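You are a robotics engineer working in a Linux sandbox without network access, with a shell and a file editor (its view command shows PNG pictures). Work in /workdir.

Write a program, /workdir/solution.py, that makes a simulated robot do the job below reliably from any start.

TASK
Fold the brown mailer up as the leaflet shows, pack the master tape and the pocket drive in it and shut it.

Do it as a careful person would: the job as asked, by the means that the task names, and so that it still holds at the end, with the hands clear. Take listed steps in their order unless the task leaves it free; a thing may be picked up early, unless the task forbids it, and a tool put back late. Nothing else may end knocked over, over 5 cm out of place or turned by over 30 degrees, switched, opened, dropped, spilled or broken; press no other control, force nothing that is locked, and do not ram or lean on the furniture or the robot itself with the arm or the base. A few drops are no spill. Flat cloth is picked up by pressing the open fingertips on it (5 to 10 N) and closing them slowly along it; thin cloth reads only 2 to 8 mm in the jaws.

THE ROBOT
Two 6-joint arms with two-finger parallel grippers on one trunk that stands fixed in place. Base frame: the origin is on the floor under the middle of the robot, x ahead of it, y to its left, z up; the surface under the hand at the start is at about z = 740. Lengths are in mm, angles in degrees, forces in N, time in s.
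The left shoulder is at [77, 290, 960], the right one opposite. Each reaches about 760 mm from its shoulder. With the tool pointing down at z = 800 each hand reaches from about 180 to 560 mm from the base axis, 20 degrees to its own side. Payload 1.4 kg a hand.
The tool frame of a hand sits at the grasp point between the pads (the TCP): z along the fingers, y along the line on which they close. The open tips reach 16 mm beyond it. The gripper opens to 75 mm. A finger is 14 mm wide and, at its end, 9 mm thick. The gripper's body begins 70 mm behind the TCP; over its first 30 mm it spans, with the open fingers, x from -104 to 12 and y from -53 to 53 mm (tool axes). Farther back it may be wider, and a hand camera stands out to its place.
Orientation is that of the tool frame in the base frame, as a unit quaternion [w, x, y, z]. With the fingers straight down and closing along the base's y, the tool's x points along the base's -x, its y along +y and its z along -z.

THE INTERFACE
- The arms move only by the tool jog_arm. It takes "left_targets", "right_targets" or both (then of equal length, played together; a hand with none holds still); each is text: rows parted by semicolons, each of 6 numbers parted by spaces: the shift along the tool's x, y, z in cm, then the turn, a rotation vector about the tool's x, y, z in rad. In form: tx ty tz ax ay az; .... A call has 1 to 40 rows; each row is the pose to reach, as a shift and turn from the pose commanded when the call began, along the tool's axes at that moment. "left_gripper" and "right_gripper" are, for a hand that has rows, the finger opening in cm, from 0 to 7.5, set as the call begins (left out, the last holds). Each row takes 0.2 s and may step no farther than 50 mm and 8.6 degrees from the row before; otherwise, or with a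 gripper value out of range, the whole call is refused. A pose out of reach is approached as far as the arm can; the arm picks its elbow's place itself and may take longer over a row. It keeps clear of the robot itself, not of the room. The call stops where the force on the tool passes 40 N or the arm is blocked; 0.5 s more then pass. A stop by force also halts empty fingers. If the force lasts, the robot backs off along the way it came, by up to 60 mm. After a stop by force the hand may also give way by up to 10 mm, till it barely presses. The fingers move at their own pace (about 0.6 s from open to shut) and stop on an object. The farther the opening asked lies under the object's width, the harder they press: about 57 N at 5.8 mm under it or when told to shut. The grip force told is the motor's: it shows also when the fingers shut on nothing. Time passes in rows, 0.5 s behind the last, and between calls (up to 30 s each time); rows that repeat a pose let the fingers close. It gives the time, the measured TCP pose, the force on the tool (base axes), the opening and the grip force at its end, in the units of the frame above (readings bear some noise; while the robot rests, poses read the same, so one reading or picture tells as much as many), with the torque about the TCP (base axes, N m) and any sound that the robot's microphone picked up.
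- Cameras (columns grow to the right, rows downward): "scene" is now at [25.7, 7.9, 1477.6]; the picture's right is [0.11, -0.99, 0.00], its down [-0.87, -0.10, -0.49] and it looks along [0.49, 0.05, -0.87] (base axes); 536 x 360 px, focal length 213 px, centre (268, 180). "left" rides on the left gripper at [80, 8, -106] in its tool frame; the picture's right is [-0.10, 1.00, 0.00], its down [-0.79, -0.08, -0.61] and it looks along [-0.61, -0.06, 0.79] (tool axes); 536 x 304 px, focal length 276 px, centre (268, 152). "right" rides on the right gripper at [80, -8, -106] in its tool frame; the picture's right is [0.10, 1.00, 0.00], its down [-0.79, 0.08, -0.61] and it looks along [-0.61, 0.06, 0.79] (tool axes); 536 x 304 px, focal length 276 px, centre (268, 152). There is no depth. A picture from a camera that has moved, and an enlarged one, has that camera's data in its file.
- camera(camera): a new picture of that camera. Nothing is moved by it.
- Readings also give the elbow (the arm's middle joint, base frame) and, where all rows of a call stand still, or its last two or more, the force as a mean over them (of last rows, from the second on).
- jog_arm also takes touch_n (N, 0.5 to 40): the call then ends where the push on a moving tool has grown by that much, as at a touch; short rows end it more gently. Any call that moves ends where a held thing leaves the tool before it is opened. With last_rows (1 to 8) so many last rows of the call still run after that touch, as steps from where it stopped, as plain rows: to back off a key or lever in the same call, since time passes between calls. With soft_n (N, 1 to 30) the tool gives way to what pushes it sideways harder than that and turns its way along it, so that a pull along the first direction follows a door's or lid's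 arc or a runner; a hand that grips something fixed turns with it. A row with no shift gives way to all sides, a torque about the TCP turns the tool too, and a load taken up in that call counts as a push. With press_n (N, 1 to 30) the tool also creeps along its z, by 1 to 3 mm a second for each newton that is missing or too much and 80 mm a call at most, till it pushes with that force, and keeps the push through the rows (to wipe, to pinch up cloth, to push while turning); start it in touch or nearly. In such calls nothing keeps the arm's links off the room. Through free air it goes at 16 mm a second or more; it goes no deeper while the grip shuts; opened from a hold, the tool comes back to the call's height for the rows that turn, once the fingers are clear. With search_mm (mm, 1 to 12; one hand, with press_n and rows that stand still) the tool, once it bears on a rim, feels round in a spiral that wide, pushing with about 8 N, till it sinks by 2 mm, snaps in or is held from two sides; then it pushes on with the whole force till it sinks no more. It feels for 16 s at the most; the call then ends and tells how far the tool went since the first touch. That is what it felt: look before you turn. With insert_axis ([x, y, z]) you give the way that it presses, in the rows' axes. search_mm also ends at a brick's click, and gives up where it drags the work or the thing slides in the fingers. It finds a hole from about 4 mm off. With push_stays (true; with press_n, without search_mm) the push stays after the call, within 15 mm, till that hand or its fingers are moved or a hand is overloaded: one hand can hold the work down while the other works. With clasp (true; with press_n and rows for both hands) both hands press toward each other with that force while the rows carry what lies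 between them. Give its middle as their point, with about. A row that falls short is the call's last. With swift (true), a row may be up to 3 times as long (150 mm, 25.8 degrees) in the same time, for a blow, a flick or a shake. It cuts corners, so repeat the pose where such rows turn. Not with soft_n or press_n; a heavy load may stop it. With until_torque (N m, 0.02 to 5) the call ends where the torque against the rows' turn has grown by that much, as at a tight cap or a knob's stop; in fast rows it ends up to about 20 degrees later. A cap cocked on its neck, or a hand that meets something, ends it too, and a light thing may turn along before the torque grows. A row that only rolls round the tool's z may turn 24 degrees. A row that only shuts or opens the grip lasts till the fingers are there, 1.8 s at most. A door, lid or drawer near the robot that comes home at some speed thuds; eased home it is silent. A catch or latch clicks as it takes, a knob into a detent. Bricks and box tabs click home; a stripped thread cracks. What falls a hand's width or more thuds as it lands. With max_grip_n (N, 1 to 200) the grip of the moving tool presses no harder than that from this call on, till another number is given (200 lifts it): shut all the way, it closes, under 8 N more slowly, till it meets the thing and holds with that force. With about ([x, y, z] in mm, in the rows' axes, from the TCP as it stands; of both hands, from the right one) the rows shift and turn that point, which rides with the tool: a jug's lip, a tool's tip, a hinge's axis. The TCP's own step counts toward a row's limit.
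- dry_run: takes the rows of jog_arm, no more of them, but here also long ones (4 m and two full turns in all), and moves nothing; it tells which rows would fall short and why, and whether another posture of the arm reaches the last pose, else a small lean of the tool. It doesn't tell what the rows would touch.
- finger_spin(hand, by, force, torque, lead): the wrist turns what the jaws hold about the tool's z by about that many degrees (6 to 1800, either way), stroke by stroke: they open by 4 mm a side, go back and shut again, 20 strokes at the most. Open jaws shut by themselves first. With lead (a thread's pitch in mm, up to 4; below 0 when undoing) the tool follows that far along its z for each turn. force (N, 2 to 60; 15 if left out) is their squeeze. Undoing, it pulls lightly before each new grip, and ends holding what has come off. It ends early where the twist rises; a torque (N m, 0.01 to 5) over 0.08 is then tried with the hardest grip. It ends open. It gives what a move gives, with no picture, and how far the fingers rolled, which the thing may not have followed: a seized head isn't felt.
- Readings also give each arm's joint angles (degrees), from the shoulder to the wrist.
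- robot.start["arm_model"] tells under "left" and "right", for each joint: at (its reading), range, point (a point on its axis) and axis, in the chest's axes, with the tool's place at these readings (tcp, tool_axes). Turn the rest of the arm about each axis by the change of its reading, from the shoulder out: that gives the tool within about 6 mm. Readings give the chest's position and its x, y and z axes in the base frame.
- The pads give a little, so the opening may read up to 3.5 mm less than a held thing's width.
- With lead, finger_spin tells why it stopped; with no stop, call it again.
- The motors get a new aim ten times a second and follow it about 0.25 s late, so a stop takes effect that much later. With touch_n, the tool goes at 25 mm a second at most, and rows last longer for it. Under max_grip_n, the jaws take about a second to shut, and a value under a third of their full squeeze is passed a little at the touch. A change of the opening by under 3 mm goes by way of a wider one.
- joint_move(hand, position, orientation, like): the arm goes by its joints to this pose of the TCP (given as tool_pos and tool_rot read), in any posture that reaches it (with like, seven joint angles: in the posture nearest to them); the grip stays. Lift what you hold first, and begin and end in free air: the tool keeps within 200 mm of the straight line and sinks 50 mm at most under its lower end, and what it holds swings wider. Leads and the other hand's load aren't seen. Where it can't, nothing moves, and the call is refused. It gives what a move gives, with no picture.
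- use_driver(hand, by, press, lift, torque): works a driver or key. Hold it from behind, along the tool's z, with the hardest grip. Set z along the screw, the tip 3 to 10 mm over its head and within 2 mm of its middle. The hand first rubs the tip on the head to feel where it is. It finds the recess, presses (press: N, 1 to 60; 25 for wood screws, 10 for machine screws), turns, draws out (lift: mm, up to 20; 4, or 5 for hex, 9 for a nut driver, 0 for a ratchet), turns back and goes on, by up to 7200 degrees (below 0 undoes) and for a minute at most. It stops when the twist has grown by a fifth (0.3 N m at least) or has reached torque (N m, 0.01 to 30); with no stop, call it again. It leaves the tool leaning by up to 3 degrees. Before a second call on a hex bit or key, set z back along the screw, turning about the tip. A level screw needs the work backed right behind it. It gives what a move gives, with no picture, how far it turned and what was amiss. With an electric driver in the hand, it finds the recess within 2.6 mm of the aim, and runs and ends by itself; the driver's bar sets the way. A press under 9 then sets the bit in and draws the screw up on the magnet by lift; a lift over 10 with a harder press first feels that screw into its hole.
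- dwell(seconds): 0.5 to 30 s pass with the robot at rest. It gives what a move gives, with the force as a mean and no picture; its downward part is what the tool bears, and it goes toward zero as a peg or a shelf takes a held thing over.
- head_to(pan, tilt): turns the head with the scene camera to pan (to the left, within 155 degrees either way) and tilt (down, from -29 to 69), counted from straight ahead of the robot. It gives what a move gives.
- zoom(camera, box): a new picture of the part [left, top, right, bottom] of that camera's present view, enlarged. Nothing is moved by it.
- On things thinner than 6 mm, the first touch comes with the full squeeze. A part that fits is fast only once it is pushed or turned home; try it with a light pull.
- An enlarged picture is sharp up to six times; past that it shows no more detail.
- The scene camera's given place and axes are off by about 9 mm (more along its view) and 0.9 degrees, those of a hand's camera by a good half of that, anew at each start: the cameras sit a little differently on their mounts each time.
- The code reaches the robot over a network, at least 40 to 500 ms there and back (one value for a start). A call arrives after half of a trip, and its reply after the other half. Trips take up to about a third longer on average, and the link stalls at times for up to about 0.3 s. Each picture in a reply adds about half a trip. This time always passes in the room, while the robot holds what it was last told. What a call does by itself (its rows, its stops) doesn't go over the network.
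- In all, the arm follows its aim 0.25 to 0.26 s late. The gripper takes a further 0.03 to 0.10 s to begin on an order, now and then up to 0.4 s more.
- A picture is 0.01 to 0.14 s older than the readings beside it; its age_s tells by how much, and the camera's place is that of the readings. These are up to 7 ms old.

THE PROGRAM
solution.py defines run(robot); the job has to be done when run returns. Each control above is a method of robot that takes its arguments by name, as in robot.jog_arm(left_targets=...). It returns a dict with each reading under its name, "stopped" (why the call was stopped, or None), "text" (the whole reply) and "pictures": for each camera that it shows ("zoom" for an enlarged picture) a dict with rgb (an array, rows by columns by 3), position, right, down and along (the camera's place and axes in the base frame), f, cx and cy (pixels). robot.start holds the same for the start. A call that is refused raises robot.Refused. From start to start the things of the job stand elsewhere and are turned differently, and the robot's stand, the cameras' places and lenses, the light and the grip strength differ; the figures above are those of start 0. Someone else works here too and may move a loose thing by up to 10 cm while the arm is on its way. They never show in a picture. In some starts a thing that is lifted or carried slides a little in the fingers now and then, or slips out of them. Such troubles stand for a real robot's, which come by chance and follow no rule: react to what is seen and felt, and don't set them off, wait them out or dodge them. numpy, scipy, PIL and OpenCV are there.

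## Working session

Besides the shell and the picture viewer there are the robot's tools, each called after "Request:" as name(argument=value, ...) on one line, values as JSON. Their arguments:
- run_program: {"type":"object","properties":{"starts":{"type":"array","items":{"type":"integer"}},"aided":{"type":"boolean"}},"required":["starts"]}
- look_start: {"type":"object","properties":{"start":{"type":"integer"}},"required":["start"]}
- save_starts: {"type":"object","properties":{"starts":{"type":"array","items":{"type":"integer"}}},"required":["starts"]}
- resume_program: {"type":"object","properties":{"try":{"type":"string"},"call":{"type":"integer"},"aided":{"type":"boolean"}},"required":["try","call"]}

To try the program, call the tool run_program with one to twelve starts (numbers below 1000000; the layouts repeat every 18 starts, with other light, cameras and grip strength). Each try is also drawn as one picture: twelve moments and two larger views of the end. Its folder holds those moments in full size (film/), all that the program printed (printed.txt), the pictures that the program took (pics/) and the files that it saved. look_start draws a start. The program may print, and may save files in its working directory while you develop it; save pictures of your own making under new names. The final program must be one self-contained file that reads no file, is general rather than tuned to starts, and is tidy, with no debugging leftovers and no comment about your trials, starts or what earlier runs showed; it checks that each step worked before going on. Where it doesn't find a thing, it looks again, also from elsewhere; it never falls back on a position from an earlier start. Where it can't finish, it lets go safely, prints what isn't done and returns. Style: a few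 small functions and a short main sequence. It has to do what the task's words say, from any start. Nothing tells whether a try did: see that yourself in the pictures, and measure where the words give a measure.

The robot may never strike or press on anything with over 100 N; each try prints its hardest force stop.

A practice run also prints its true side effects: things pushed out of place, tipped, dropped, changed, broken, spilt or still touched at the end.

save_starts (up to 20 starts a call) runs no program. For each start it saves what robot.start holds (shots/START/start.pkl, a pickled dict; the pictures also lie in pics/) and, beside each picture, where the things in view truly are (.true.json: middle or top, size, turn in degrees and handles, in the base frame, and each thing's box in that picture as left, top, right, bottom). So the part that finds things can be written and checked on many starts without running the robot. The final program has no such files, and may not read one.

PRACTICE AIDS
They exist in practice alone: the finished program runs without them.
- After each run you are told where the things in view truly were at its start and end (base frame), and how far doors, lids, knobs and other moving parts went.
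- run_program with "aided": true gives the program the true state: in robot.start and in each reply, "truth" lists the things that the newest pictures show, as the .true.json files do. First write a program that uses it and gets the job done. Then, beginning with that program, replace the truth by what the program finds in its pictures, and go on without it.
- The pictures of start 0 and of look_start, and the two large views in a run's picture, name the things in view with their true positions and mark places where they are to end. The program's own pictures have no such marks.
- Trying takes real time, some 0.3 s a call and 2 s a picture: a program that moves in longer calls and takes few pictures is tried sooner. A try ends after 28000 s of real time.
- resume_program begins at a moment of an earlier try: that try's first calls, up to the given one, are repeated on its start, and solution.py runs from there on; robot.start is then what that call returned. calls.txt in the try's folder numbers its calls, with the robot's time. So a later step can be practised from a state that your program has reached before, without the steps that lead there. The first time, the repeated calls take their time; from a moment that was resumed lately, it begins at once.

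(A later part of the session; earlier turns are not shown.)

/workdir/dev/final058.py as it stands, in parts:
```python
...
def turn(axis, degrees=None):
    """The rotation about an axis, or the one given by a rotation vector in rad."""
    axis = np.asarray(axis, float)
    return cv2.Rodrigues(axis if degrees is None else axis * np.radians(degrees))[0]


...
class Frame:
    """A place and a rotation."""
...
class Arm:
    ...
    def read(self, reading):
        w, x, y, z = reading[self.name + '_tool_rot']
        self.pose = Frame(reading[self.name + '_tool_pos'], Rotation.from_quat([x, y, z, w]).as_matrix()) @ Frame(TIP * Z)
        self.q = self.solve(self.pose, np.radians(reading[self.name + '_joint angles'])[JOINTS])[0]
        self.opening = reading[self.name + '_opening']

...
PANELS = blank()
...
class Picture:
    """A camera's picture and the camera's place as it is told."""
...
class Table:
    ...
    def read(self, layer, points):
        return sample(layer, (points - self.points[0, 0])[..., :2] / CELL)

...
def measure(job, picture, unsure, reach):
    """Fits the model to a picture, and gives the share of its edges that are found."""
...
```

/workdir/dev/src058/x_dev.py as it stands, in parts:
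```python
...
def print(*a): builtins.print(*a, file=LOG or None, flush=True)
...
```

View /workdir/runs/058_start1009/film.png

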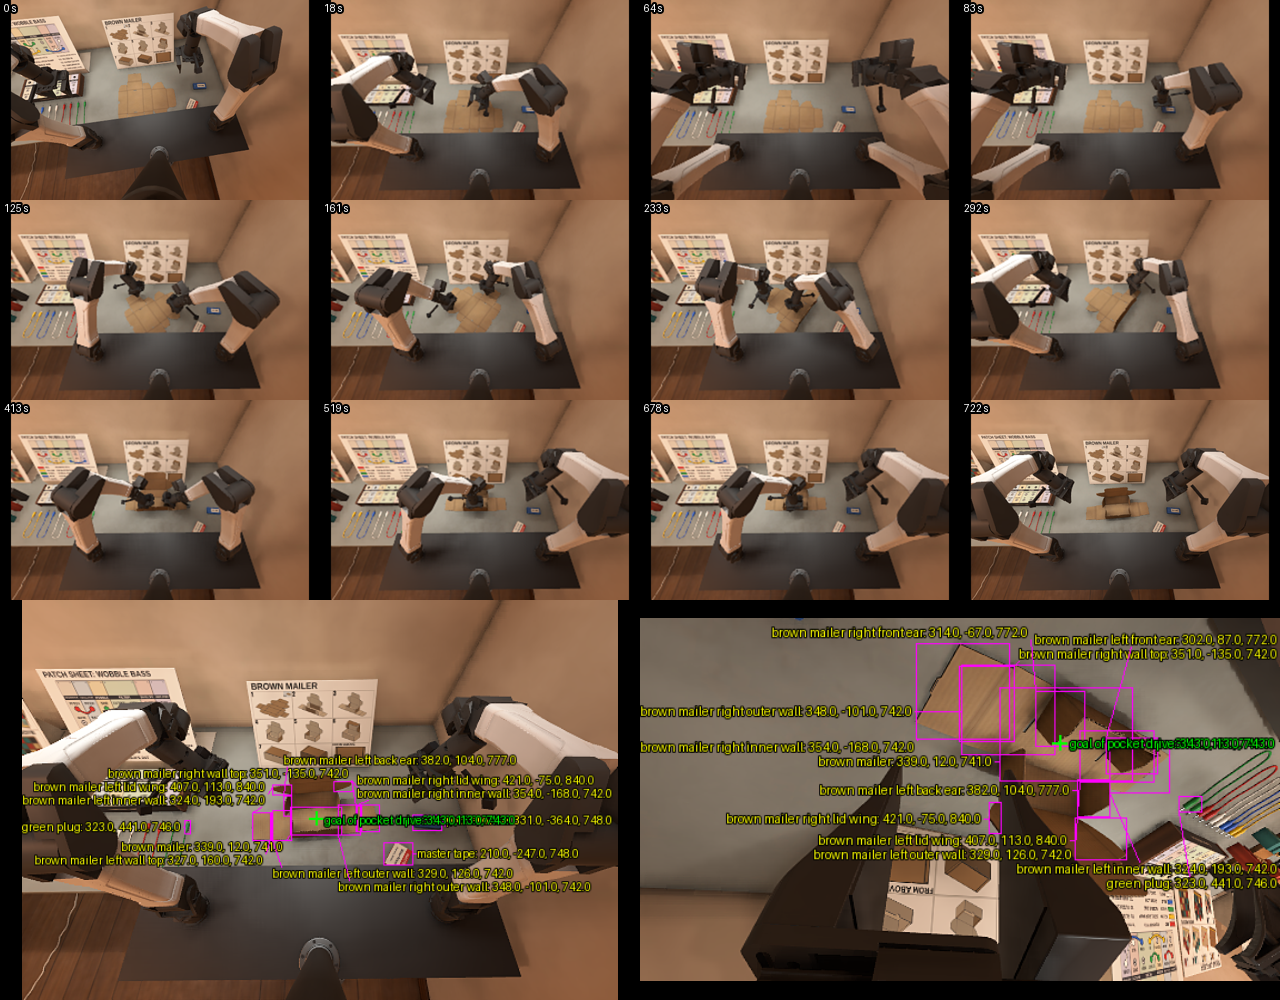

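```bash
cd /workdir; ls runs/058_start1009 runs/058_start1009/film; ls runs/058_start1009/pics | tr '\n' ' ' | cut -c1-2500; tail -120 runs/058_start1009/calls.txt | cut -c1-110
```

```text
runs/058_start1009:
calls.txt
film
film.png
pics
printed.txt
solution.py

runs/058_start1009/film:
00_0s.png
01_18s.png
02_64s.png
03_83s.png
04_125s.png
05_161s.png
06_233s.png
07_292s.png
08_413s.png
09_519s.png
10_678s.png
11_722s.png
000_left.json 000_left.png 000_right.json 000_right.png 000_scene.json 000_scene.png 006_scene.json 006_scene.png 007_zoom.json 007_zoom.png 011_right.json 011_right.png 014_right.json 014_right.png 016_right.json 016_right.png 019_right.json 019_right.png 021_right.json 021_right.png 025_left.json 025_left.png 028_left.json 028_left.png 030_left.json 030_left.png 033_left.json 033_left.png 036_left.json 036_left.png 040_scene.json 040_scene.png 041_zoom.json 041_zoom.png 042_scene.json 042_scene.png 043_zoom.json 043_zoom.png 045_zoom.json 045_zoom.png 048_right.json 048_right.png 057_zoom.json 057_zoom.png 060_zoom.json 060_zoom.png 063_right.json 063_right.png 072_zoom.json 072_zoom.png 080_zoom.json 080_zoom.png 088_zoom.json 088_zoom.png 095_zoom.json 095_zoom.png 109_zoom.json 109_zoom.png 121_zoom.json 121_zoom.png 125_zoom.json 125_zoom.png 133_zoom.json 133_zoom.png 141_zoom.json 141_zoom.png 149_zoom.json 149_zoom.png 157_zoom.json 157_zoom.png 171_zoom.json 171_zoom.png 184_zoom.json 184_zoom.png 197_zoom.json 197_zoom.png 218_zoom.json 218_zoom.png 239_zoom.json 239_zoom.png 245_zoom.json 245_zoom.png 246_zoom.json 246_zoom.png 253_zoom.json 253_zoom.png 254_zoom.json 254_zoom.png 267_zoom.json 267_zoom.png 273_zoom.json 273_zoom.png 274_zoom.json 274_zoom.png 281_zoom.json 281_zoom.png 282_zoom.json 282_zoom.png 295_zoom.json 295_zoom.png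 301_zoom.json 301_zoom.png 302_zoom.json 302_zoom.png 309_zoom.json 309_zoom.png 310_zoom.json 310_zoom.png 322_zoom.json 322_zoom.png 332_zoom.json 332_zoom.png 333_zoom.json 333_zoom.png 346_zoom.json 346_zoom.png 352_zoom.json 352_zoom.png 353_zoom.json 353_zoom.png 359_zoom.json 359_zoom.png 360_zoom.json 360_zoom.png 
197 466.9 s jog_arm
198 468.0 s jog_arm
199 471.1 s jog_arm
200 471.3 s zoom
201 477.1 s jog_arm
202 478.9 s jog_arm
203 480.3 s jog_arm
204 481.6 s jog_arm
205 482.8 s jog_arm
206 483.0 s zoom
207 484.2 s zoom
208 491.6 s jog_arm
209 493.1 s jog_arm
210 494.5 s jog_arm
211 495.7 s jog_arm
212 498.6 s jog_arm
213 498.9 s zoom
214 501.2 s zoom
215 511.4 s jog_arm
216 513.2 s jog_arm
217 514.4 s jog_arm
218 515.5 s jog_arm
219 516.4 s jog_arm
220 519.2 s jog_arm
221 520.2 s jog_arm
222 521.5 s jog_arm
223 522.9 s jog_arm
224 524.1 s jog_arm
225 527.0 s jog_arm
226 527.2 s zoom
227 531.2 s jog_arm
228 533.1 s jog_arm
229 534.6 s jog_arm
230 536.0 s jog_arm
231 537.4 s jog_arm
232 537.7 s zoom
233 539.2 s zoom
234 549.1 s jog_arm
235 550.3 s jog_arm
236 551.7 s jog_arm
237 552.9 s jog_arm
238 555.7 s jog_arm
239 556.0 s zoom
240 559.1 s zoom
241 568.5 s jog_arm
242 570.3 s jog_arm
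243 571.7 s jog_arm
244 572.7 s jog_arm
245 573.6 s jog_arm
246 576.5 s jog_arm
247 577.4 s jog_arm
248 578.6 s jog_arm
249 580.0 s jog_arm
250 581.3 s jog_arm
251 584.1 s jog_arm
252 584.3 s zoom
253 589.1 s jog_arm
254 590.9 s jog_arm
255 592.3 s jog_arm
256 593.6 s jog_arm
257 594.8 s jog_arm
258 595.1 s zoom
259 596.2 s zoom
260 603.4 s jog_arm
261 604.6 s jog_arm
262 606.0 s jog_arm
263 607.1 s jog_arm
264 610.0 s jog_arm
265 610.2 s zoom
266 612.7 s zoom
267 622.8 s jog_arm
268 624.6 s jog_arm
269 626.0 s jog_arm
270 626.9 s jog_arm
271 627.8 s jog_arm
272 630.6 s jog_arm
273 631.6 s jog_arm
274 633.3 s jog_arm
275 634.7 s jog_arm
276 635.9 s jog_arm
277 638.8 s jog_arm
278 639.2 s zoom
279 643.9 s jog_arm
280 645.8 s jog_arm
281 647.6 s jog_arm
282 648.5 s jog_arm
283 649.7 s jog_arm
284 651.1 s jog_arm
285 652.3 s jog_arm
286 656.1 s jog_arm
287 656.4 s zoom
288 658.8 s zoom
289 667.6 s jog_arm
290 669.4 s jog_arm
291 670.8 s jog_arm
292 671.9 s jog_arm
293 673.0 s jog_arm
294 675.7 s jog_arm
295 676.7 s jog_arm
296 678.1 s jog_arm
297 679.4 s jog_arm
298 680.6 s jog_arm
299 683.4 s jog_arm
300 683.7 s zoom
301 688.4 s jog_arm
302 690.2 s jog_arm
303 691.5 s jog_arm
304 693.4 s jog_arm
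305 694.5 s jog_arm
306 694.8 s zoom
307 695.9 s zoom
308 703.8 s jog_arm
309 705.0 s jog_arm
310 706.3 s jog_arm
311 707.7 s jog_arm
312 710.8 s jog_arm
313 711.1 s zoom
314 713.3 s zoom
315 720.4 s jog_arm
316 721.4 s jog_arm
```

```bash
cd /workdir; python3 - <<'E'
import cv2,numpy as np
ids=[197,218,239,245,246,253,254,267,273,281,295,301]
ims=[]
for i in ids:
    im=cv2.imread('runs/058_start1009/pics/%03d_zoom.png'%i); cv2.putText(im,str(i),(5,20),0,.7,(0,255,0),2); ims.append(im)
cv2.imwrite('pics/s.png',np.vstack([np.hstack(ims[i:i+3]) for i in range(0,12,3)]))
E
cat runs/058_start1009/pics/245_zoom.json
```

```text
{"position": [26.5, -0.0, 1472.3], "right": [-0.0002, -1.0, 0.0], "down": [-0.8821, 0.0002, -0.471], "along": [0.471, -0.0001, -0.8821], "f": 779.4, "cx": 294.9, "cy": 249.4, "age_s": 0.082}
```

View /workdir/pics/s.png

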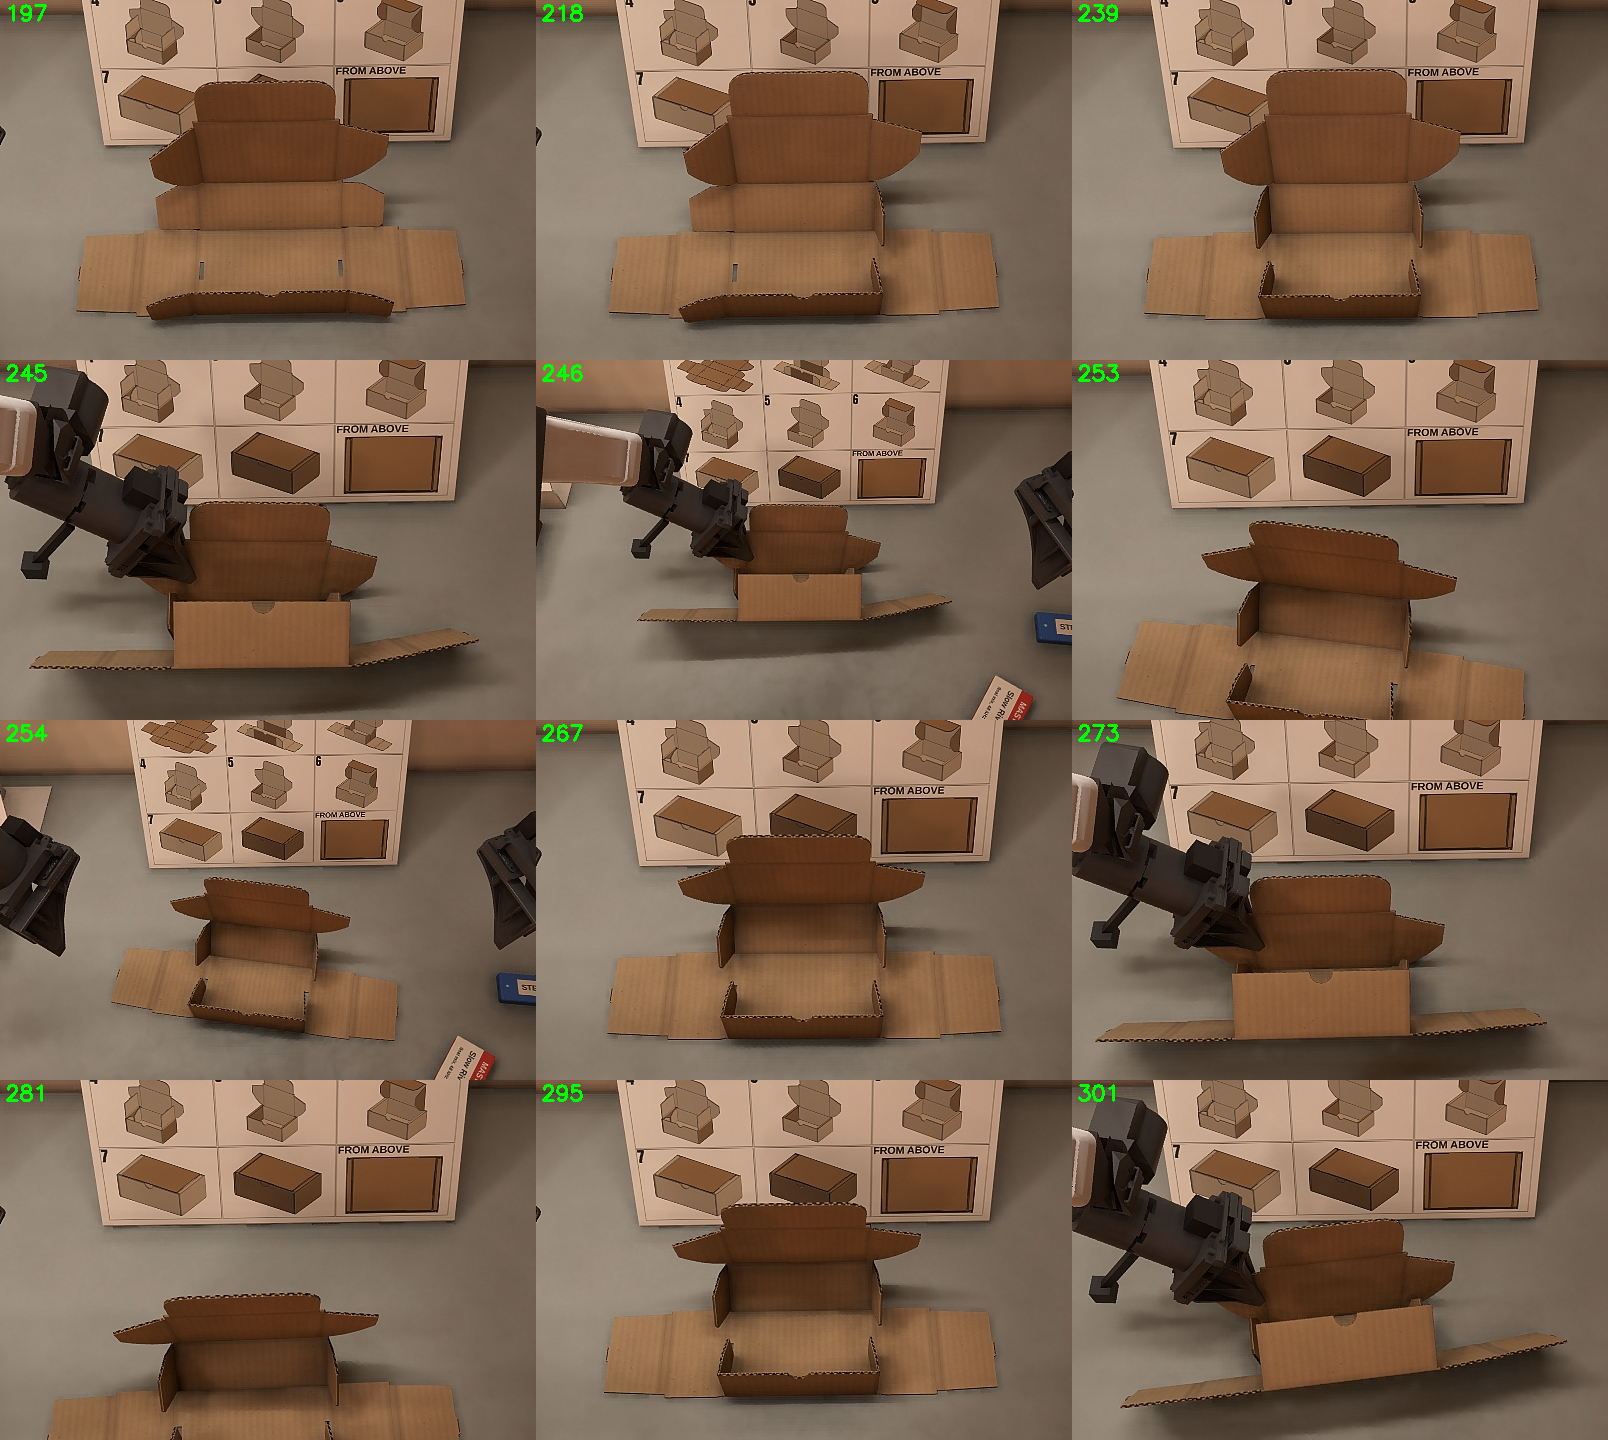

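```bash
cd /workdir; for d in runs/05[5-7]_start*; do python3 - $d <<'E'
import sys,re
L=open(sys.argv[1]+'/log.txt').read().split('\n')
try: i=next(k for k,l in enumerate(L) if l.startswith('MARK ears'))
except StopIteration: sys.exit()
b=next(k for k,l in enumerate(L) if l.startswith('MARK back'))
h=next(k for k in range(i,len(L)) if L[k].startswith('held'))
def lk(k):
    l=next(L[j] for j in range(k,0,-1) if L[j].startswith('look')); return l
def ang(l): return ' '.join(re.findall(r' ((?:bw|l)=\S+)',l))
pre=lk(h); 
print(sys.argv[1][5:], '| back:',ang(lk(b)),'| pre:',ang(pre), re.search(r'box (\[[^]]*\])',pre)[1],'| held:',re.search(r'box (\[[^]]*\] \S+)',L[h])[1],ang(L[h]))
E
done
cat > /tmp/fitoff.py <<'E'
import sys,json,cv2,numpy as np
exec(open('/workdir/dev/final058.py').read())
def load(f):
    d=json.load(open(f+'.json')); d['rgb']=cv2.imread(f+'.png')[...,::-1]; return Picture(d)
class J(Job):
    def __init__(s): s.angle=dict.fromkeys(list(PANELS)[1:],0.); s.box=Frame((386,25,740),turn(Z,-90))
E
python3 - <<'E'
exec(open('/tmp/fitoff.py').read())
j=J(); j.angle.update({'front wall':84,'back wall':70})
for i,un in (197,{'back wall':(50,100),'lid':(0,40),'left lid wing':(0,50)}),(218,{'back wall':(50,100),'right back ear':(0,110),'right front ear':(0,110)}),(239,{'back wall':(50,100),'left back ear':(0,110),'left front ear':(0,110)}):
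    p=load('/workdir/runs/058_start1009/pics/%03d_zoom'%i)
    for _ in range(2): s=measure(j,p,un,24)
    print(i,round(s,2),j.box.p.round(),round(j.box.yaw),{k:round(v) for k,v in j.angle.items() if abs(v)>3})
E
```

```text
055_start54 | back: bw=77(76?) | pre: bw=66(66?) [386.3  22.3 740.8] | held: [403  12 741] -89/0 bw=90 l=-2
055_start55 | back: bw=76(76) | pre: bw=65(65?) [382.4  25.5 740.7] | held: [396  19 742] -90/0 bw=89 l=-1
055_start56 | back: bw=75(75?) | pre: bw=64(66?) [384.   25.1 740.7] | held: [383  13 742] -91/0 bw=89 l=-1
055_start57 | back: bw=76(76) | pre: bw=64(64?) [380.2  59.1 741.1] | held: [385  55 742] -90/0 bw=88 l=-1
055_start58 | back: bw=78(77) | pre: bw=67(67?) [382.8  23.7 740.7] | held: [387  21 742] -88/0 bw=89 l=-2
055_start60 | back: bw=78(75?) | pre: bw=69(65?) [384.6  26.3 740.6] | held: [391  23 742] -90/0 bw=89 l=-1
055_start64 | back: bw=74(74) | pre: bw=65(65?) [383.9  23.6 740.8] | held: [391  18 742] -90/0 bw=90 l=-1
055_start68 | back: bw=80(75?) | pre: bw=71(66?) [391.1  24.3 740.7] | held: [407  14 742] -87/0 bw=84 l=4
055_start69 | back: bw=76(76) | pre: bw=69(69) [415.1  56.6 740.3] | held: [417  57 742] -75/0 bw=90 l=-1
055_start71 | back: bw=75(75) | pre: bw=63(64?) [378.   20.6 740.6] | held: [388  24 742] -87/0 bw=90 l=-2
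055_start75 | back: bw=75(74) | pre: bw=65(64?) [382.   65.1 741.1] | held: [390  61 742] -90/0 bw=88 l=-1
055_start87 | back: bw=76(75) | pre: bw=69(70?) [410.1  50.5 740.2] | held: [415  56 742] -75/0 bw=89 l=-0
056_start144 | back: bw=75(73) | pre: bw=68(68?) [387.5  29.5 740.8] | held: [401  20 742] -88/0 bw=87 l=1
056_start145 | back: bw=76(76) | pre: bw=65(66?) [380.1  25.  740.6] | held: [392  23 742] -89/0 bw=91 l=-3
056_start146 | back: bw=76(75) | pre: bw=65(65?) [388.2  22.6 740.4] | held: [397  19 741] -90/0 bw=88 l=0
056_start147 | back: bw=76(76) | pre: bw=65(65?) [382.2  55.7 741. ] | held: [389  46 742] -90/0 bw=89 l=-1
056_start149 | back: bw=77(76) | pre: bw=65(66?) [383.7  22.1 740.7] | held: [395  18 742] -90/0 bw=89 l=-1
056_start150 | back: bw=75(75) | pre: bw=65(66?) [382.2  25.1 740.6] | held: [388  21 742] -90/1 bw=91 l=-2
056_start151 | back: bw=75(74?) | pre: bw=64(65?) [384.5  22.6 740.5] | held: [390  23 742] -88/0 bw=90 l=-1
056_start152 | back: bw=69(69?) | pre: bw=76(76?) [384.7  21.9 740.4] | held: [383  27 742] -89/0 bw=85 l=3
056_start153 | back: bw=75(74?) | pre: bw=76(76?) [384.1  18.5 741. ] | held: [390  18 742] -90/0 bw=86 l=2
056_start157 | back: bw=68(67?) | pre: bw=77(76?) [383.7  18.5 740.6] | held: [380  18 742] -91/0 bw=84 l=3
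056_start158 | back: bw=76(76) | pre: bw=65(66?) [384.4  20.8 740.7] | held: [405  16 743] -89/1 bw=91 l=-2
056_start159 | back: bw=75(74) | pre: bw=68(68) [413.   55.2 740.6] | held: [408  56 742] -75/0 bw=88 l=-0
057_start158 | back: bw=74(74) | pre: bw=64(65?) [381.5  18.9 740.7] | held: [396  17 742] -90/0 bw=90 l=-1
057_start162 | back: bw=76(75?) | pre: bw=66(66?) [386.1  24.3 740.8] | held: [402  14 742] -89/0 bw=89 l=-0
057_start165 | back: bw=76(76) | pre: bw=65(65?) [384.6  62.4 741.1] | held: [393  58 742] -90/0 bw=88 l=-0
057_start166 | back: bw=68(68) | pre: bw=66(66?) [378.4  22.4 741. ] | held: [386  22 742] -89/0 bw=88 l=-0
057_start168 | back: bw=72(72?) | pre: bw=64(65?) [380.9  21.3 740.5] | held: [384  18 742] -89/0 bw=90 l=-1
057_start169 | back: bw=78(77?) | pre: bw=66(65?) [388.2  23.2 740.5] | held: [401  21 742] -89/0 bw=90 l=-1
057_start172 | back: bw=79(76?) | pre: bw=70(68?) [382.9  22.6 740.8] | held: [400  23 742] -90/0 bw=89 l=-1
057_start173 | back: bw=67(66?) | pre: bw=65(65?) [383.5  20.9 740.7] | held: [393  20 742] -90/1 bw=89 l=-1
057_start174 | back: bw=74(74?) | pre: bw=76(76?) [386.   23.6 740.8] | held: [389  21 742] -91/0 bw=88 l=1
057_start176 | back: bw=76(75) | pre: bw=65(65?) [389.   26.7 740.8] | held: [397  20 742] -87/0 bw=91 l=-2
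057_start178 | back: bw=76(75?) | pre: bw=77(77?) [379.9  20.2 740.7] | held: [378  25 742] -90/0 bw=86 l=1
057_start179 | back: bw=77(76) | pre: bw=67(68?) [378.7  23.6 740.7] | held: [381  24 742] -90/0 bw=90 l=-2
197 0.77 [389.  25. 740.] -89 {'front wall': 86, 'back wall': 70, 'lid': 17, 'left lid wing': 19}
218 0.81 [389.  26. 740.] -89 {'front wall': 86, 'back wall': 66, 'lid': 18, 'right front ear': 103, 'right back ear': 87, 'left lid wing': 18}
239 0.84 [390.  24. 740.] -90 {'front wall': 86, 'back wall': 64, 'lid': 20, 'right front ear': 105, 'right back ear': 90, 'left front ear': 97, 'left back ear': 78, 'left lid wing': 24}
```

```bash
cd /workdir; python3 - <<'E'
import cv2,numpy as np
ids=[121,125,133,141,149,157,171,184,197]
ims=[]
for i in ids:
    im=cv2.imread('runs/058_start1009/pics/%03d_zoom.png'%i); cv2.putText(im,str(i),(5,20),0,.7,(0,255,0),2); ims.append(im)
cv2.imwrite('pics/s.png',np.vstack([np.hstack(ims[i:i+3]) for i in range(0,9,3)]))
E
for d in runs/05[5-7]_start*; do echo $(basename $d) $(sed -n '/^MARK placed/,/^MARK back/p' $d/log.txt | grep -E '^(over|rest|lift|look)' | sed -E 's/^look.* tilt [0-9.]+/look/; s/ +#[0-9]+ t=[0-9]+ box \[[^]]*\] \S+//; s/ [RL] \[.*//' | grep 'bw' | tr '\n' '|' | sed -E 's/fw=\S+//g; s/ (lfe|rfe)=\S+//g; s/ +/ /g'); done | cut -c1-260
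```

```text
055_start54 lift bw=3|lift bw=42|look bw=9(11)|over bw=12? l=9 llw=24|rest bw=56 l=-0 llw=16|look bw=59(58?) llw=16(16)|over bw=58? l=8 llw=32|rest bw=78 l=1 llw=23|look bw=77(76?) llw=22(23)|
055_start55 lift bw=2|lift bw=43|look bw=10(11)|over bw=12? l=8 llw=33|rest bw=77 l=1 llw=22|look bw=76(76) llw=21(22)|
055_start56 lift bw=3|look bw=4(3)|lift bw=42|look bw=13(11)|over bw=12? l=8 llw=33|rest bw=77 l=1 llw=23|look bw=75(75?) llw=21(23)|
055_start57 lift bw=2|lift bw=8|look bw=9(8)|over bw=8? l=9 llw=24|rest bw=78 l=1 llw=16|look bw=76(76) llw=15(16)|
055_start58 lift bw=2|lift bw=9|look bw=9(9)|over bw=10? l=8 llw=30|rest bw=77 l=1 llw=20|look bw=78(77) llw=20(20)|
055_start60 look bw=-5(0?)|look bw=-5(-0?)|lift bw=2|lift bw=9|look bw=7(9) lbe=-6(0)|lift bw=42|look bw=8(11) lbe=-7(0)|over bw=11? l=8 llw=32|rest bw=77 l=1 llw=26|look bw=78(75?) llw=27(26)|
055_start64 lift bw=3|lift bw=42|look bw=11(11)|over bw=11? l=8 llw=34|rest bw=77 l=1 llw=24|look bw=74(74) llw=25(24)|
055_start68 lift bw=2|lift bw=8|look bw=7(10) rbe=-6(0)|lift bw=42|look bw=8(11) rbe=-6(0)|over bw=12? l=13 llw=26|rest bw=54 l=2 llw=21|look bw=60(55) rbe=-6(-1?) llw=26(21)|over bw=55? l=8 llw=36|rest bw=78 l=4 llw=29|look bw=80(75?) rbe=-5(-1?) rlw=-7(0?) l
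055_start69 lift bw=2|lift bw=42|look bw=11(11)|over bw=12? l=9 llw=24|rest bw=78 l=1 llw=15|look bw=76(76) llw=16(15)|
055_start71 lift bw=4|lift bw=42|look bw=9(11)|over bw=12? l=8 llw=33|rest bw=77 l=1 llw=23|look bw=75(75) llw=23(23)|
055_start75 lift bw=3|lift bw=42|look bw=9(11)|over bw=11? l=8 llw=34|rest bw=77 l=1 llw=24|look bw=75(74) llw=25(24)|
055_start87 lift bw=3|lift bw=42|look bw=11(11) bw=11? l=8 llw=33|rest bw=77 l=1 llw=23|look bw=76(75) llw=23(23)|
056_start144 lift bw=2|lift bw=42|look bw=10(11)|over bw=12? l=7 llw=30|rest bw=75 l=1 llw=23|look bw=75(73) llw=23(23)|
056_start145 lift bw=4|look bw=6(4)|lift bw=42|look bw=13(11)|over bw=11? l=10 llw=33|rest bw=77 l=1 llw=25|look bw=76(76) llw=23(25)|
056_start146 lift bw=2|lift bw=9|look bw=9(9)|over bw=9? l=9 llw=26|rest bw=78 l=1 llw=17|look bw=76(75) llw=15(17)|
056_start147 lift bw=2|lift bw=8|look bw=7(8)|over bw=9? l=9 llw=26|rest bw=77 l=1 llw=17|look bw=76(76) llw=16(17)|
056_start149 lift bw=3|lift bw=8|look bw=9(10)|over bw=10? l=8 llw=32|rest bw=77 l=1 llw=21|look bw=77(76) llw=21(21)|
056_start150 lift bw=3|look bw=6(3)|lift bw=42|look bw=13(11)|over bw=11? l=9 llw=32|rest bw=77 l=1 llw=26|look bw=75(75) llw=23(26)|
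056_start151 lift bw=3|lift bw=43|look bw=10(11)|over bw=12? l=8 llw=35|rest bw=77 l=1 llw=24|look bw=75(74?) llw=23(24)|
056_start152 lift bw=3|lift bw=42|look bw=10(11)|over bw=11? l=8 llw=34|rest bw=69 l=0 llw=25|look bw=69(69?) llw=24(24)|
056_start153 lift bw=3|lift bw=42|look bw=11(11)|over bw=12? l=7 llw=32|rest bw=76 l=1 llw=24|look bw=75(74?) llw=23(24)|
056_start157 lift bw=3|lift bw=9|look bw=9(10)|over bw=10? l=7 llw=33|rest bw=67 l=0 llw=22|look bw=68(67?) llw=22(22)|
056_start158 lift bw=2|lift bw=43|look bw=12(11)|over bw=12? l=8 llw=33|rest bw=77 l=1 llw=23|look bw=76(76) llw=22(23)|
056_start159 lift bw=4|look bw=6(4)|lift bw=42|look bw=13(11) bw=12? l=8 llw=33|rest bw=77 l=1 llw=25|look bw=75(74) llw=25(25)|
057_start158 lift bw=3|look bw=4(3)|lift bw=42|look bw=11(11)|over bw=12? l=8 llw=32|rest bw=77 l=1 llw=24|look bw=74(74) llw=23(24)|
057_start162 lift bw=3|lift bw=42|look bw=10(11)|over bw=12? l=8 llw=32|rest bw=77 l=1 llw=22|look bw=76(75?) llw=22(22)|
057_start165 lift bw=2|lift bw=9|look bw=8(9)|over bw=9? l=9 llw=27|rest bw=78 l=1 llw=18|look bw=76(76) llw=18(18)|
057_start166 lift bw=3|lift bw=42|look bw=10(11)|over bw=11? l=7 llw=31|rest bw=68 l=0 llw=24|look bw=68(68) llw=24(24)|
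057_start168 lift bw=3|look bw=6(3)|lift bw=42|look bw=13(11)|over bw=12? l=11 llw=44|rest bw=74 l=1 llw=25|look bw=72(72?) llw=23(25)|
057_start169 lift bw=2|lift bw=42|look bw=8(11) bw=12? l=8 llw=32|rest bw=77 l=1 llw=22|look bw=78(77?) llw=23(22)|
057_start172 look bw=-5(0)|look bw=-4(0?)|lift bw=2|lift bw=9|look bw=4(9) bw=9|look bw=5(9) bw=10|look bw=6(10) bw=8(10) rbe=-9(0) lbe=-6(0) llw=12(23)|lift bw=10|look bw=7(10) rbe=-9(0) lbe=-8(0) llw=16(25)|lift bw=42|look bw=8(11) rbe=-9(0) lbe=-9(0) llw=19
057_start173 lift bw=2|lift bw=9|look bw=8(9)|over bw=10? l=7 llw=27|rest bw=66 l=0 llw=19|look bw=67(66?) llw=19(18)|
057_start174 lift bw=3|lift bw=42|look bw=9(11)|over bw=11? l=8 llw=33|rest bw=77 l=1 llw=25|look bw=74(74?) llw=24(25)|
057_start176 lift bw=2|lift bw=42|look bw=12(11) rbe=4(0) bw=12? l=8 llw=32|rest bw=77 l=1 llw=22|look bw=76(75) llw=21(22)|
057_start178 lift bw=2|look bw=4(2)|lift bw=9|look bw=11(10)|over bw=10? l=8 llw=32|rest bw=77 l=1 llw=22|look bw=76(75?) llw=21(22)|
057_start179 lift bw=4|look bw=6(4)|lift bw=42|look bw=13(11)|over bw=11? l=9 llw=33|rest bw=77 l=1 llw=25|look bw=77(76) llw=24(25)|
```

View /workdir/pics/s.png

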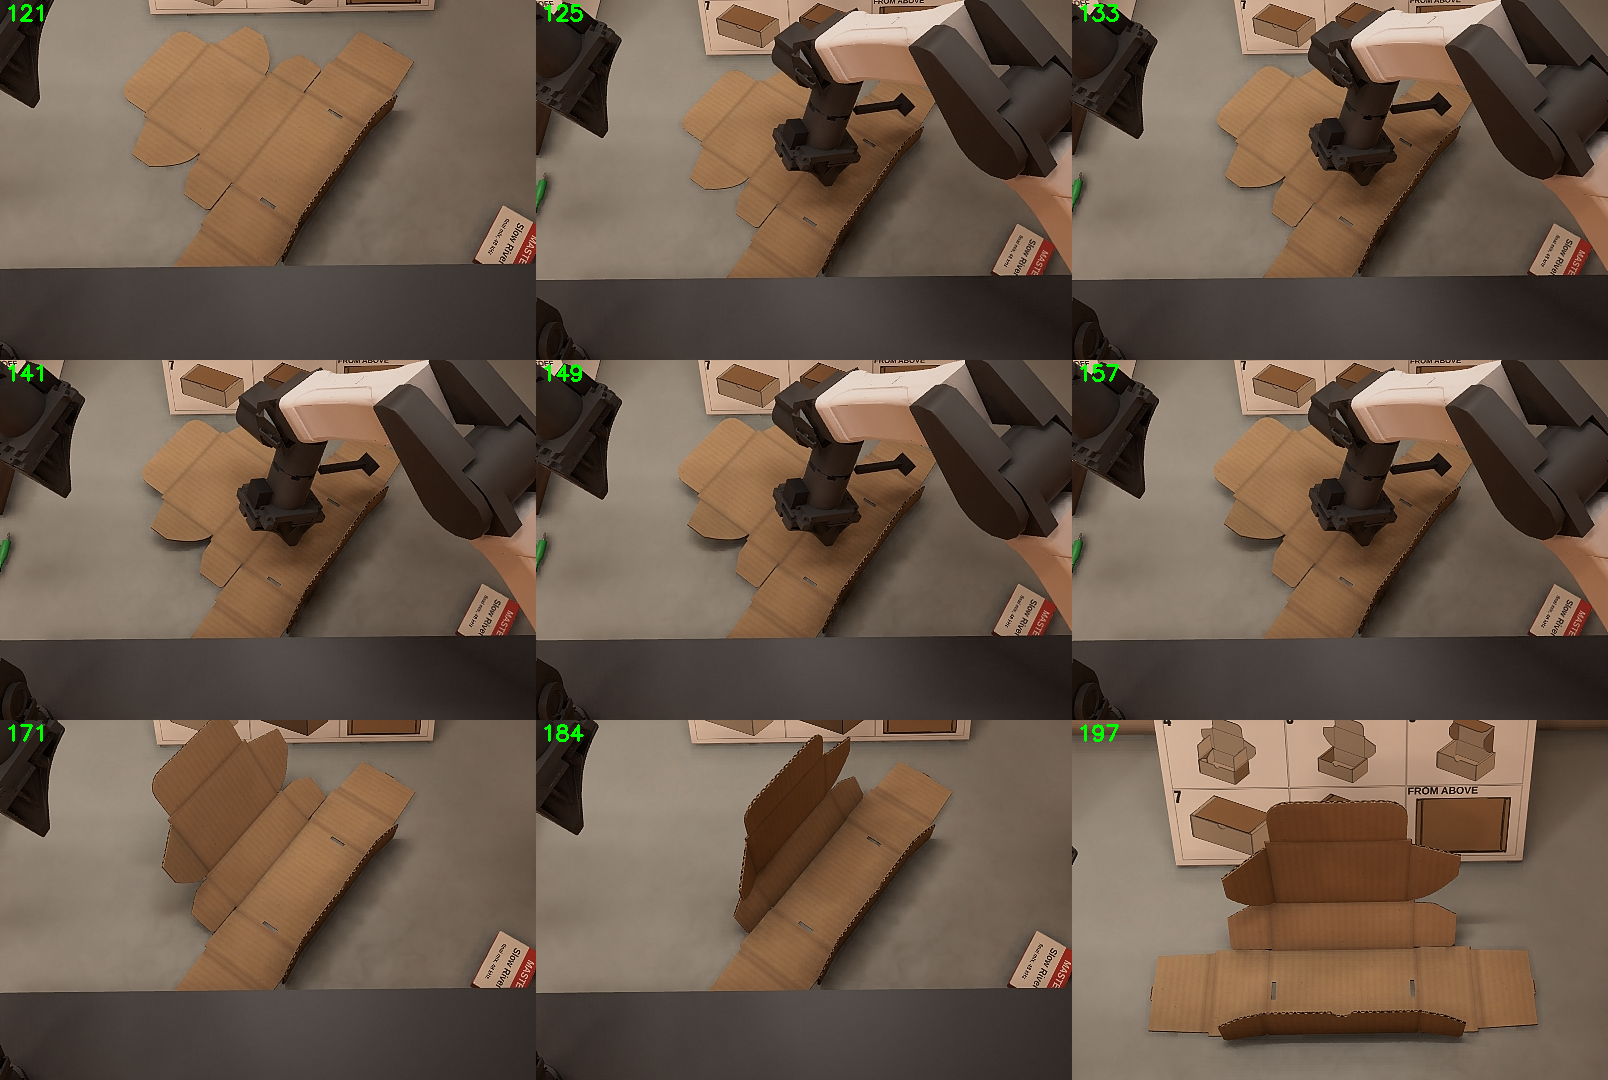

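```bash
cd /workdir; python3 - <<'E'
import cv2,numpy as np,glob
ims=[]
for s in range(1008,1020):
    f=sorted(glob.glob('runs/058_start%d/pics/*_zoom.png'%s))[-1]
    im=cv2.imread(f); cv2.putText(im,str(s),(5,20),0,.7,(0,255,0),2); ims.append(cv2.resize(im,None,fx=.75,fy=.75,interpolation=cv2.INTER_AREA))
cv2.imwrite('pics/s.png',np.vstack([np.hstack(ims[i:i+4]) for i in range(0,12,4)]))
E
python3 - <<'E'
exec(open('/tmp/fitoff.py').read())
j=J(); j.angle.update({'front wall':84,'back wall':0})
p=load('/workdir/runs/058_start1009/pics/121_zoom'); j.box=Frame((372,10,740),turn(Z,-47))
for _ in range(2): s=measure(j,p,{},48)
print(s,j.box.p,j.box.yaw)
for i in 171,184:
    p=load('/workdir/runs/058_start1009/pics/%03d_zoom'%i)
    for _ in range(2): s=measure(j,p,{'back wall':(0,100),'lid':(0,40),'left lid wing':(0,50)},24)
    print(i,round(s,2),j.box.p.round(),round(j.box.yaw),{k:round(v) for k,v in j.angle.items() if abs(v)>3})
E
```

```text
0.9183303085299456 [329.90104726   3.20040649 740.        ] -34.84694691860209
171 0.88 [332.   5. 740.] -36 {'front wall': 86, 'back wall': 43, 'lid': 22, 'right front ear': -4, 'right outer wall': -4, 'left lid wing': 27}
184 0.9 [331.   5. 740.] -36 {'front wall': 86, 'back wall': 68, 'lid': 24, 'right front ear': -7, 'right outer wall': -4, 'left lid wing': 30}
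```

View /workdir/pics/s.png

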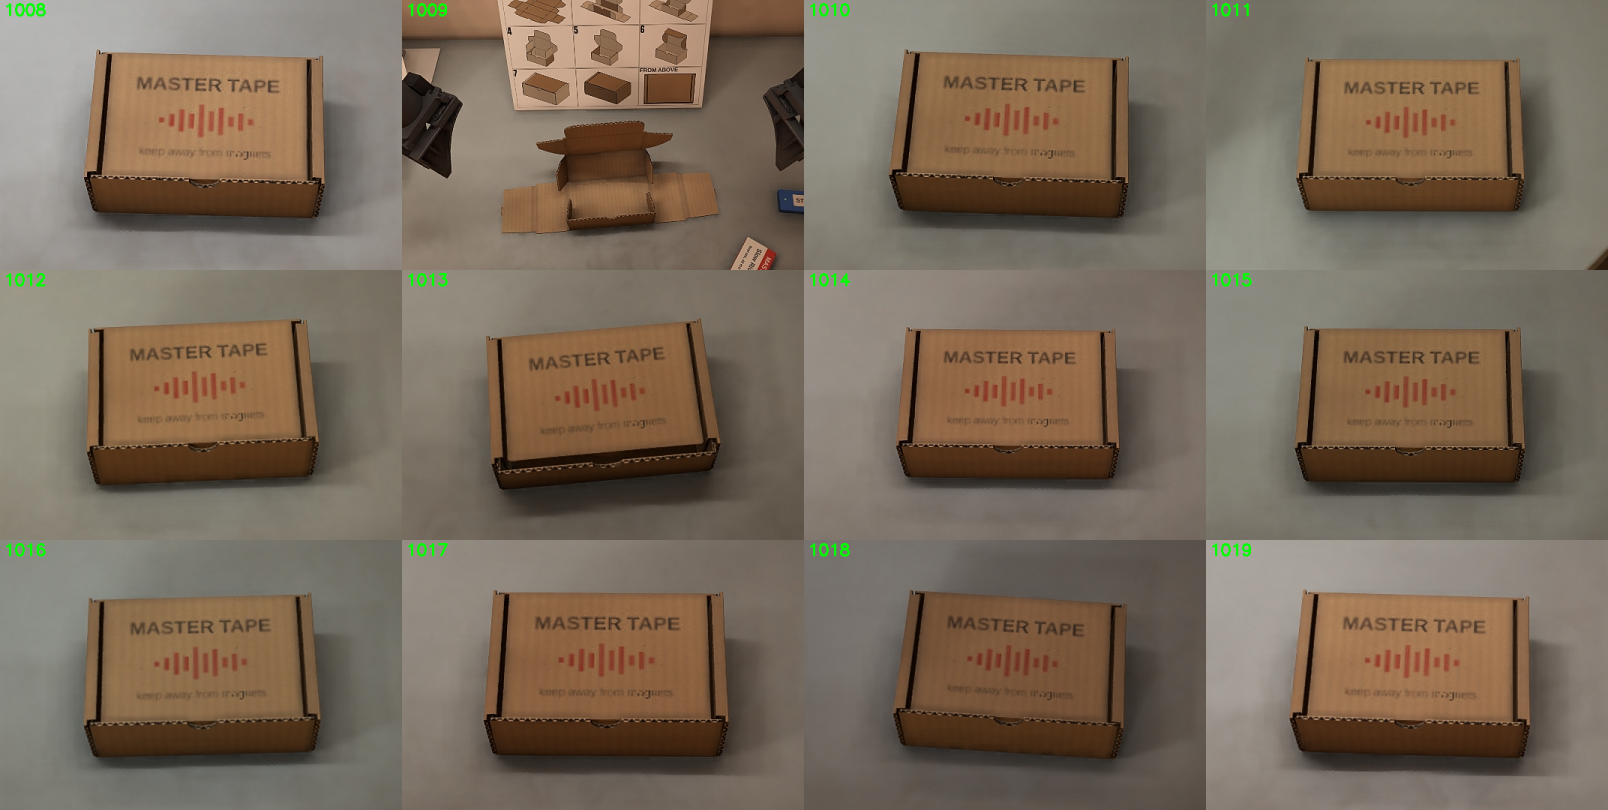

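```bash
cd /workdir; python3 - <<'E'
import cv2,numpy as np,glob
ims=[]
fs=sorted(glob.glob('runs/058_start1013/pics/*_zoom.png'))[-9:]
for f in fs:
    im=cv2.imread(f); cv2.putText(im,f[-12:-9],(5,20),0,.7,(0,255,0),2); ims.append(im)
cv2.imwrite('pics/s.png',np.vstack([np.hstack(ims[i:i+3]) for i in range(0,9,3)]))
E
tail -42 runs/058_start1013/calls.txt | tr '\n' ';'; cat runs/058_start1013/printed.txt | cut -c1-300
```

```text
409 905.4 s jog_arm;410 906.7 s jog_arm;411 908.9 s jog_arm;412 915.7 s dwell;413 919.0 s jog_arm;414 920.3 s jog_arm;415 923.0 s jog_arm;416 924.0 s joint_move;417 925.1 s joint_move;418 925.4 s zoom;419 930.3 s jog_arm;420 935.5 s jog_arm;421 937.3 s jog_arm;422 939.0 s jog_arm;423 941.2 s jog_arm;424 942.5 s jog_arm;425 944.6 s jog_arm;426 948.9 s jog_arm;427 949.9 s jog_arm;428 951.3 s jog_arm;429 952.6 s jog_arm;430 954.0 s jog_arm;431 956.3 s jog_arm;432 963.1 s dwell;433 967.2 s jog_arm;434 968.5 s jog_arm;435 971.4 s jog_arm;436 971.7 s zoom;437 973.6 s zoom;438 986.2 s jog_arm;439 988.2 s jog_arm;440 992.4 s jog_arm;441 993.4 s jog_arm;442 994.9 s jog_arm;443 1003.7 s dwell;444 1005.8 s jog_arm;445 1009.1 s jog_arm;446 1010.4 s jog_arm;447 1014.0 s jog_arm;448 1015.0 s joint_move;449 1016.1 s joint_move;450 1016.4 s zoom;The mailer is folded, packed and shut.
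```

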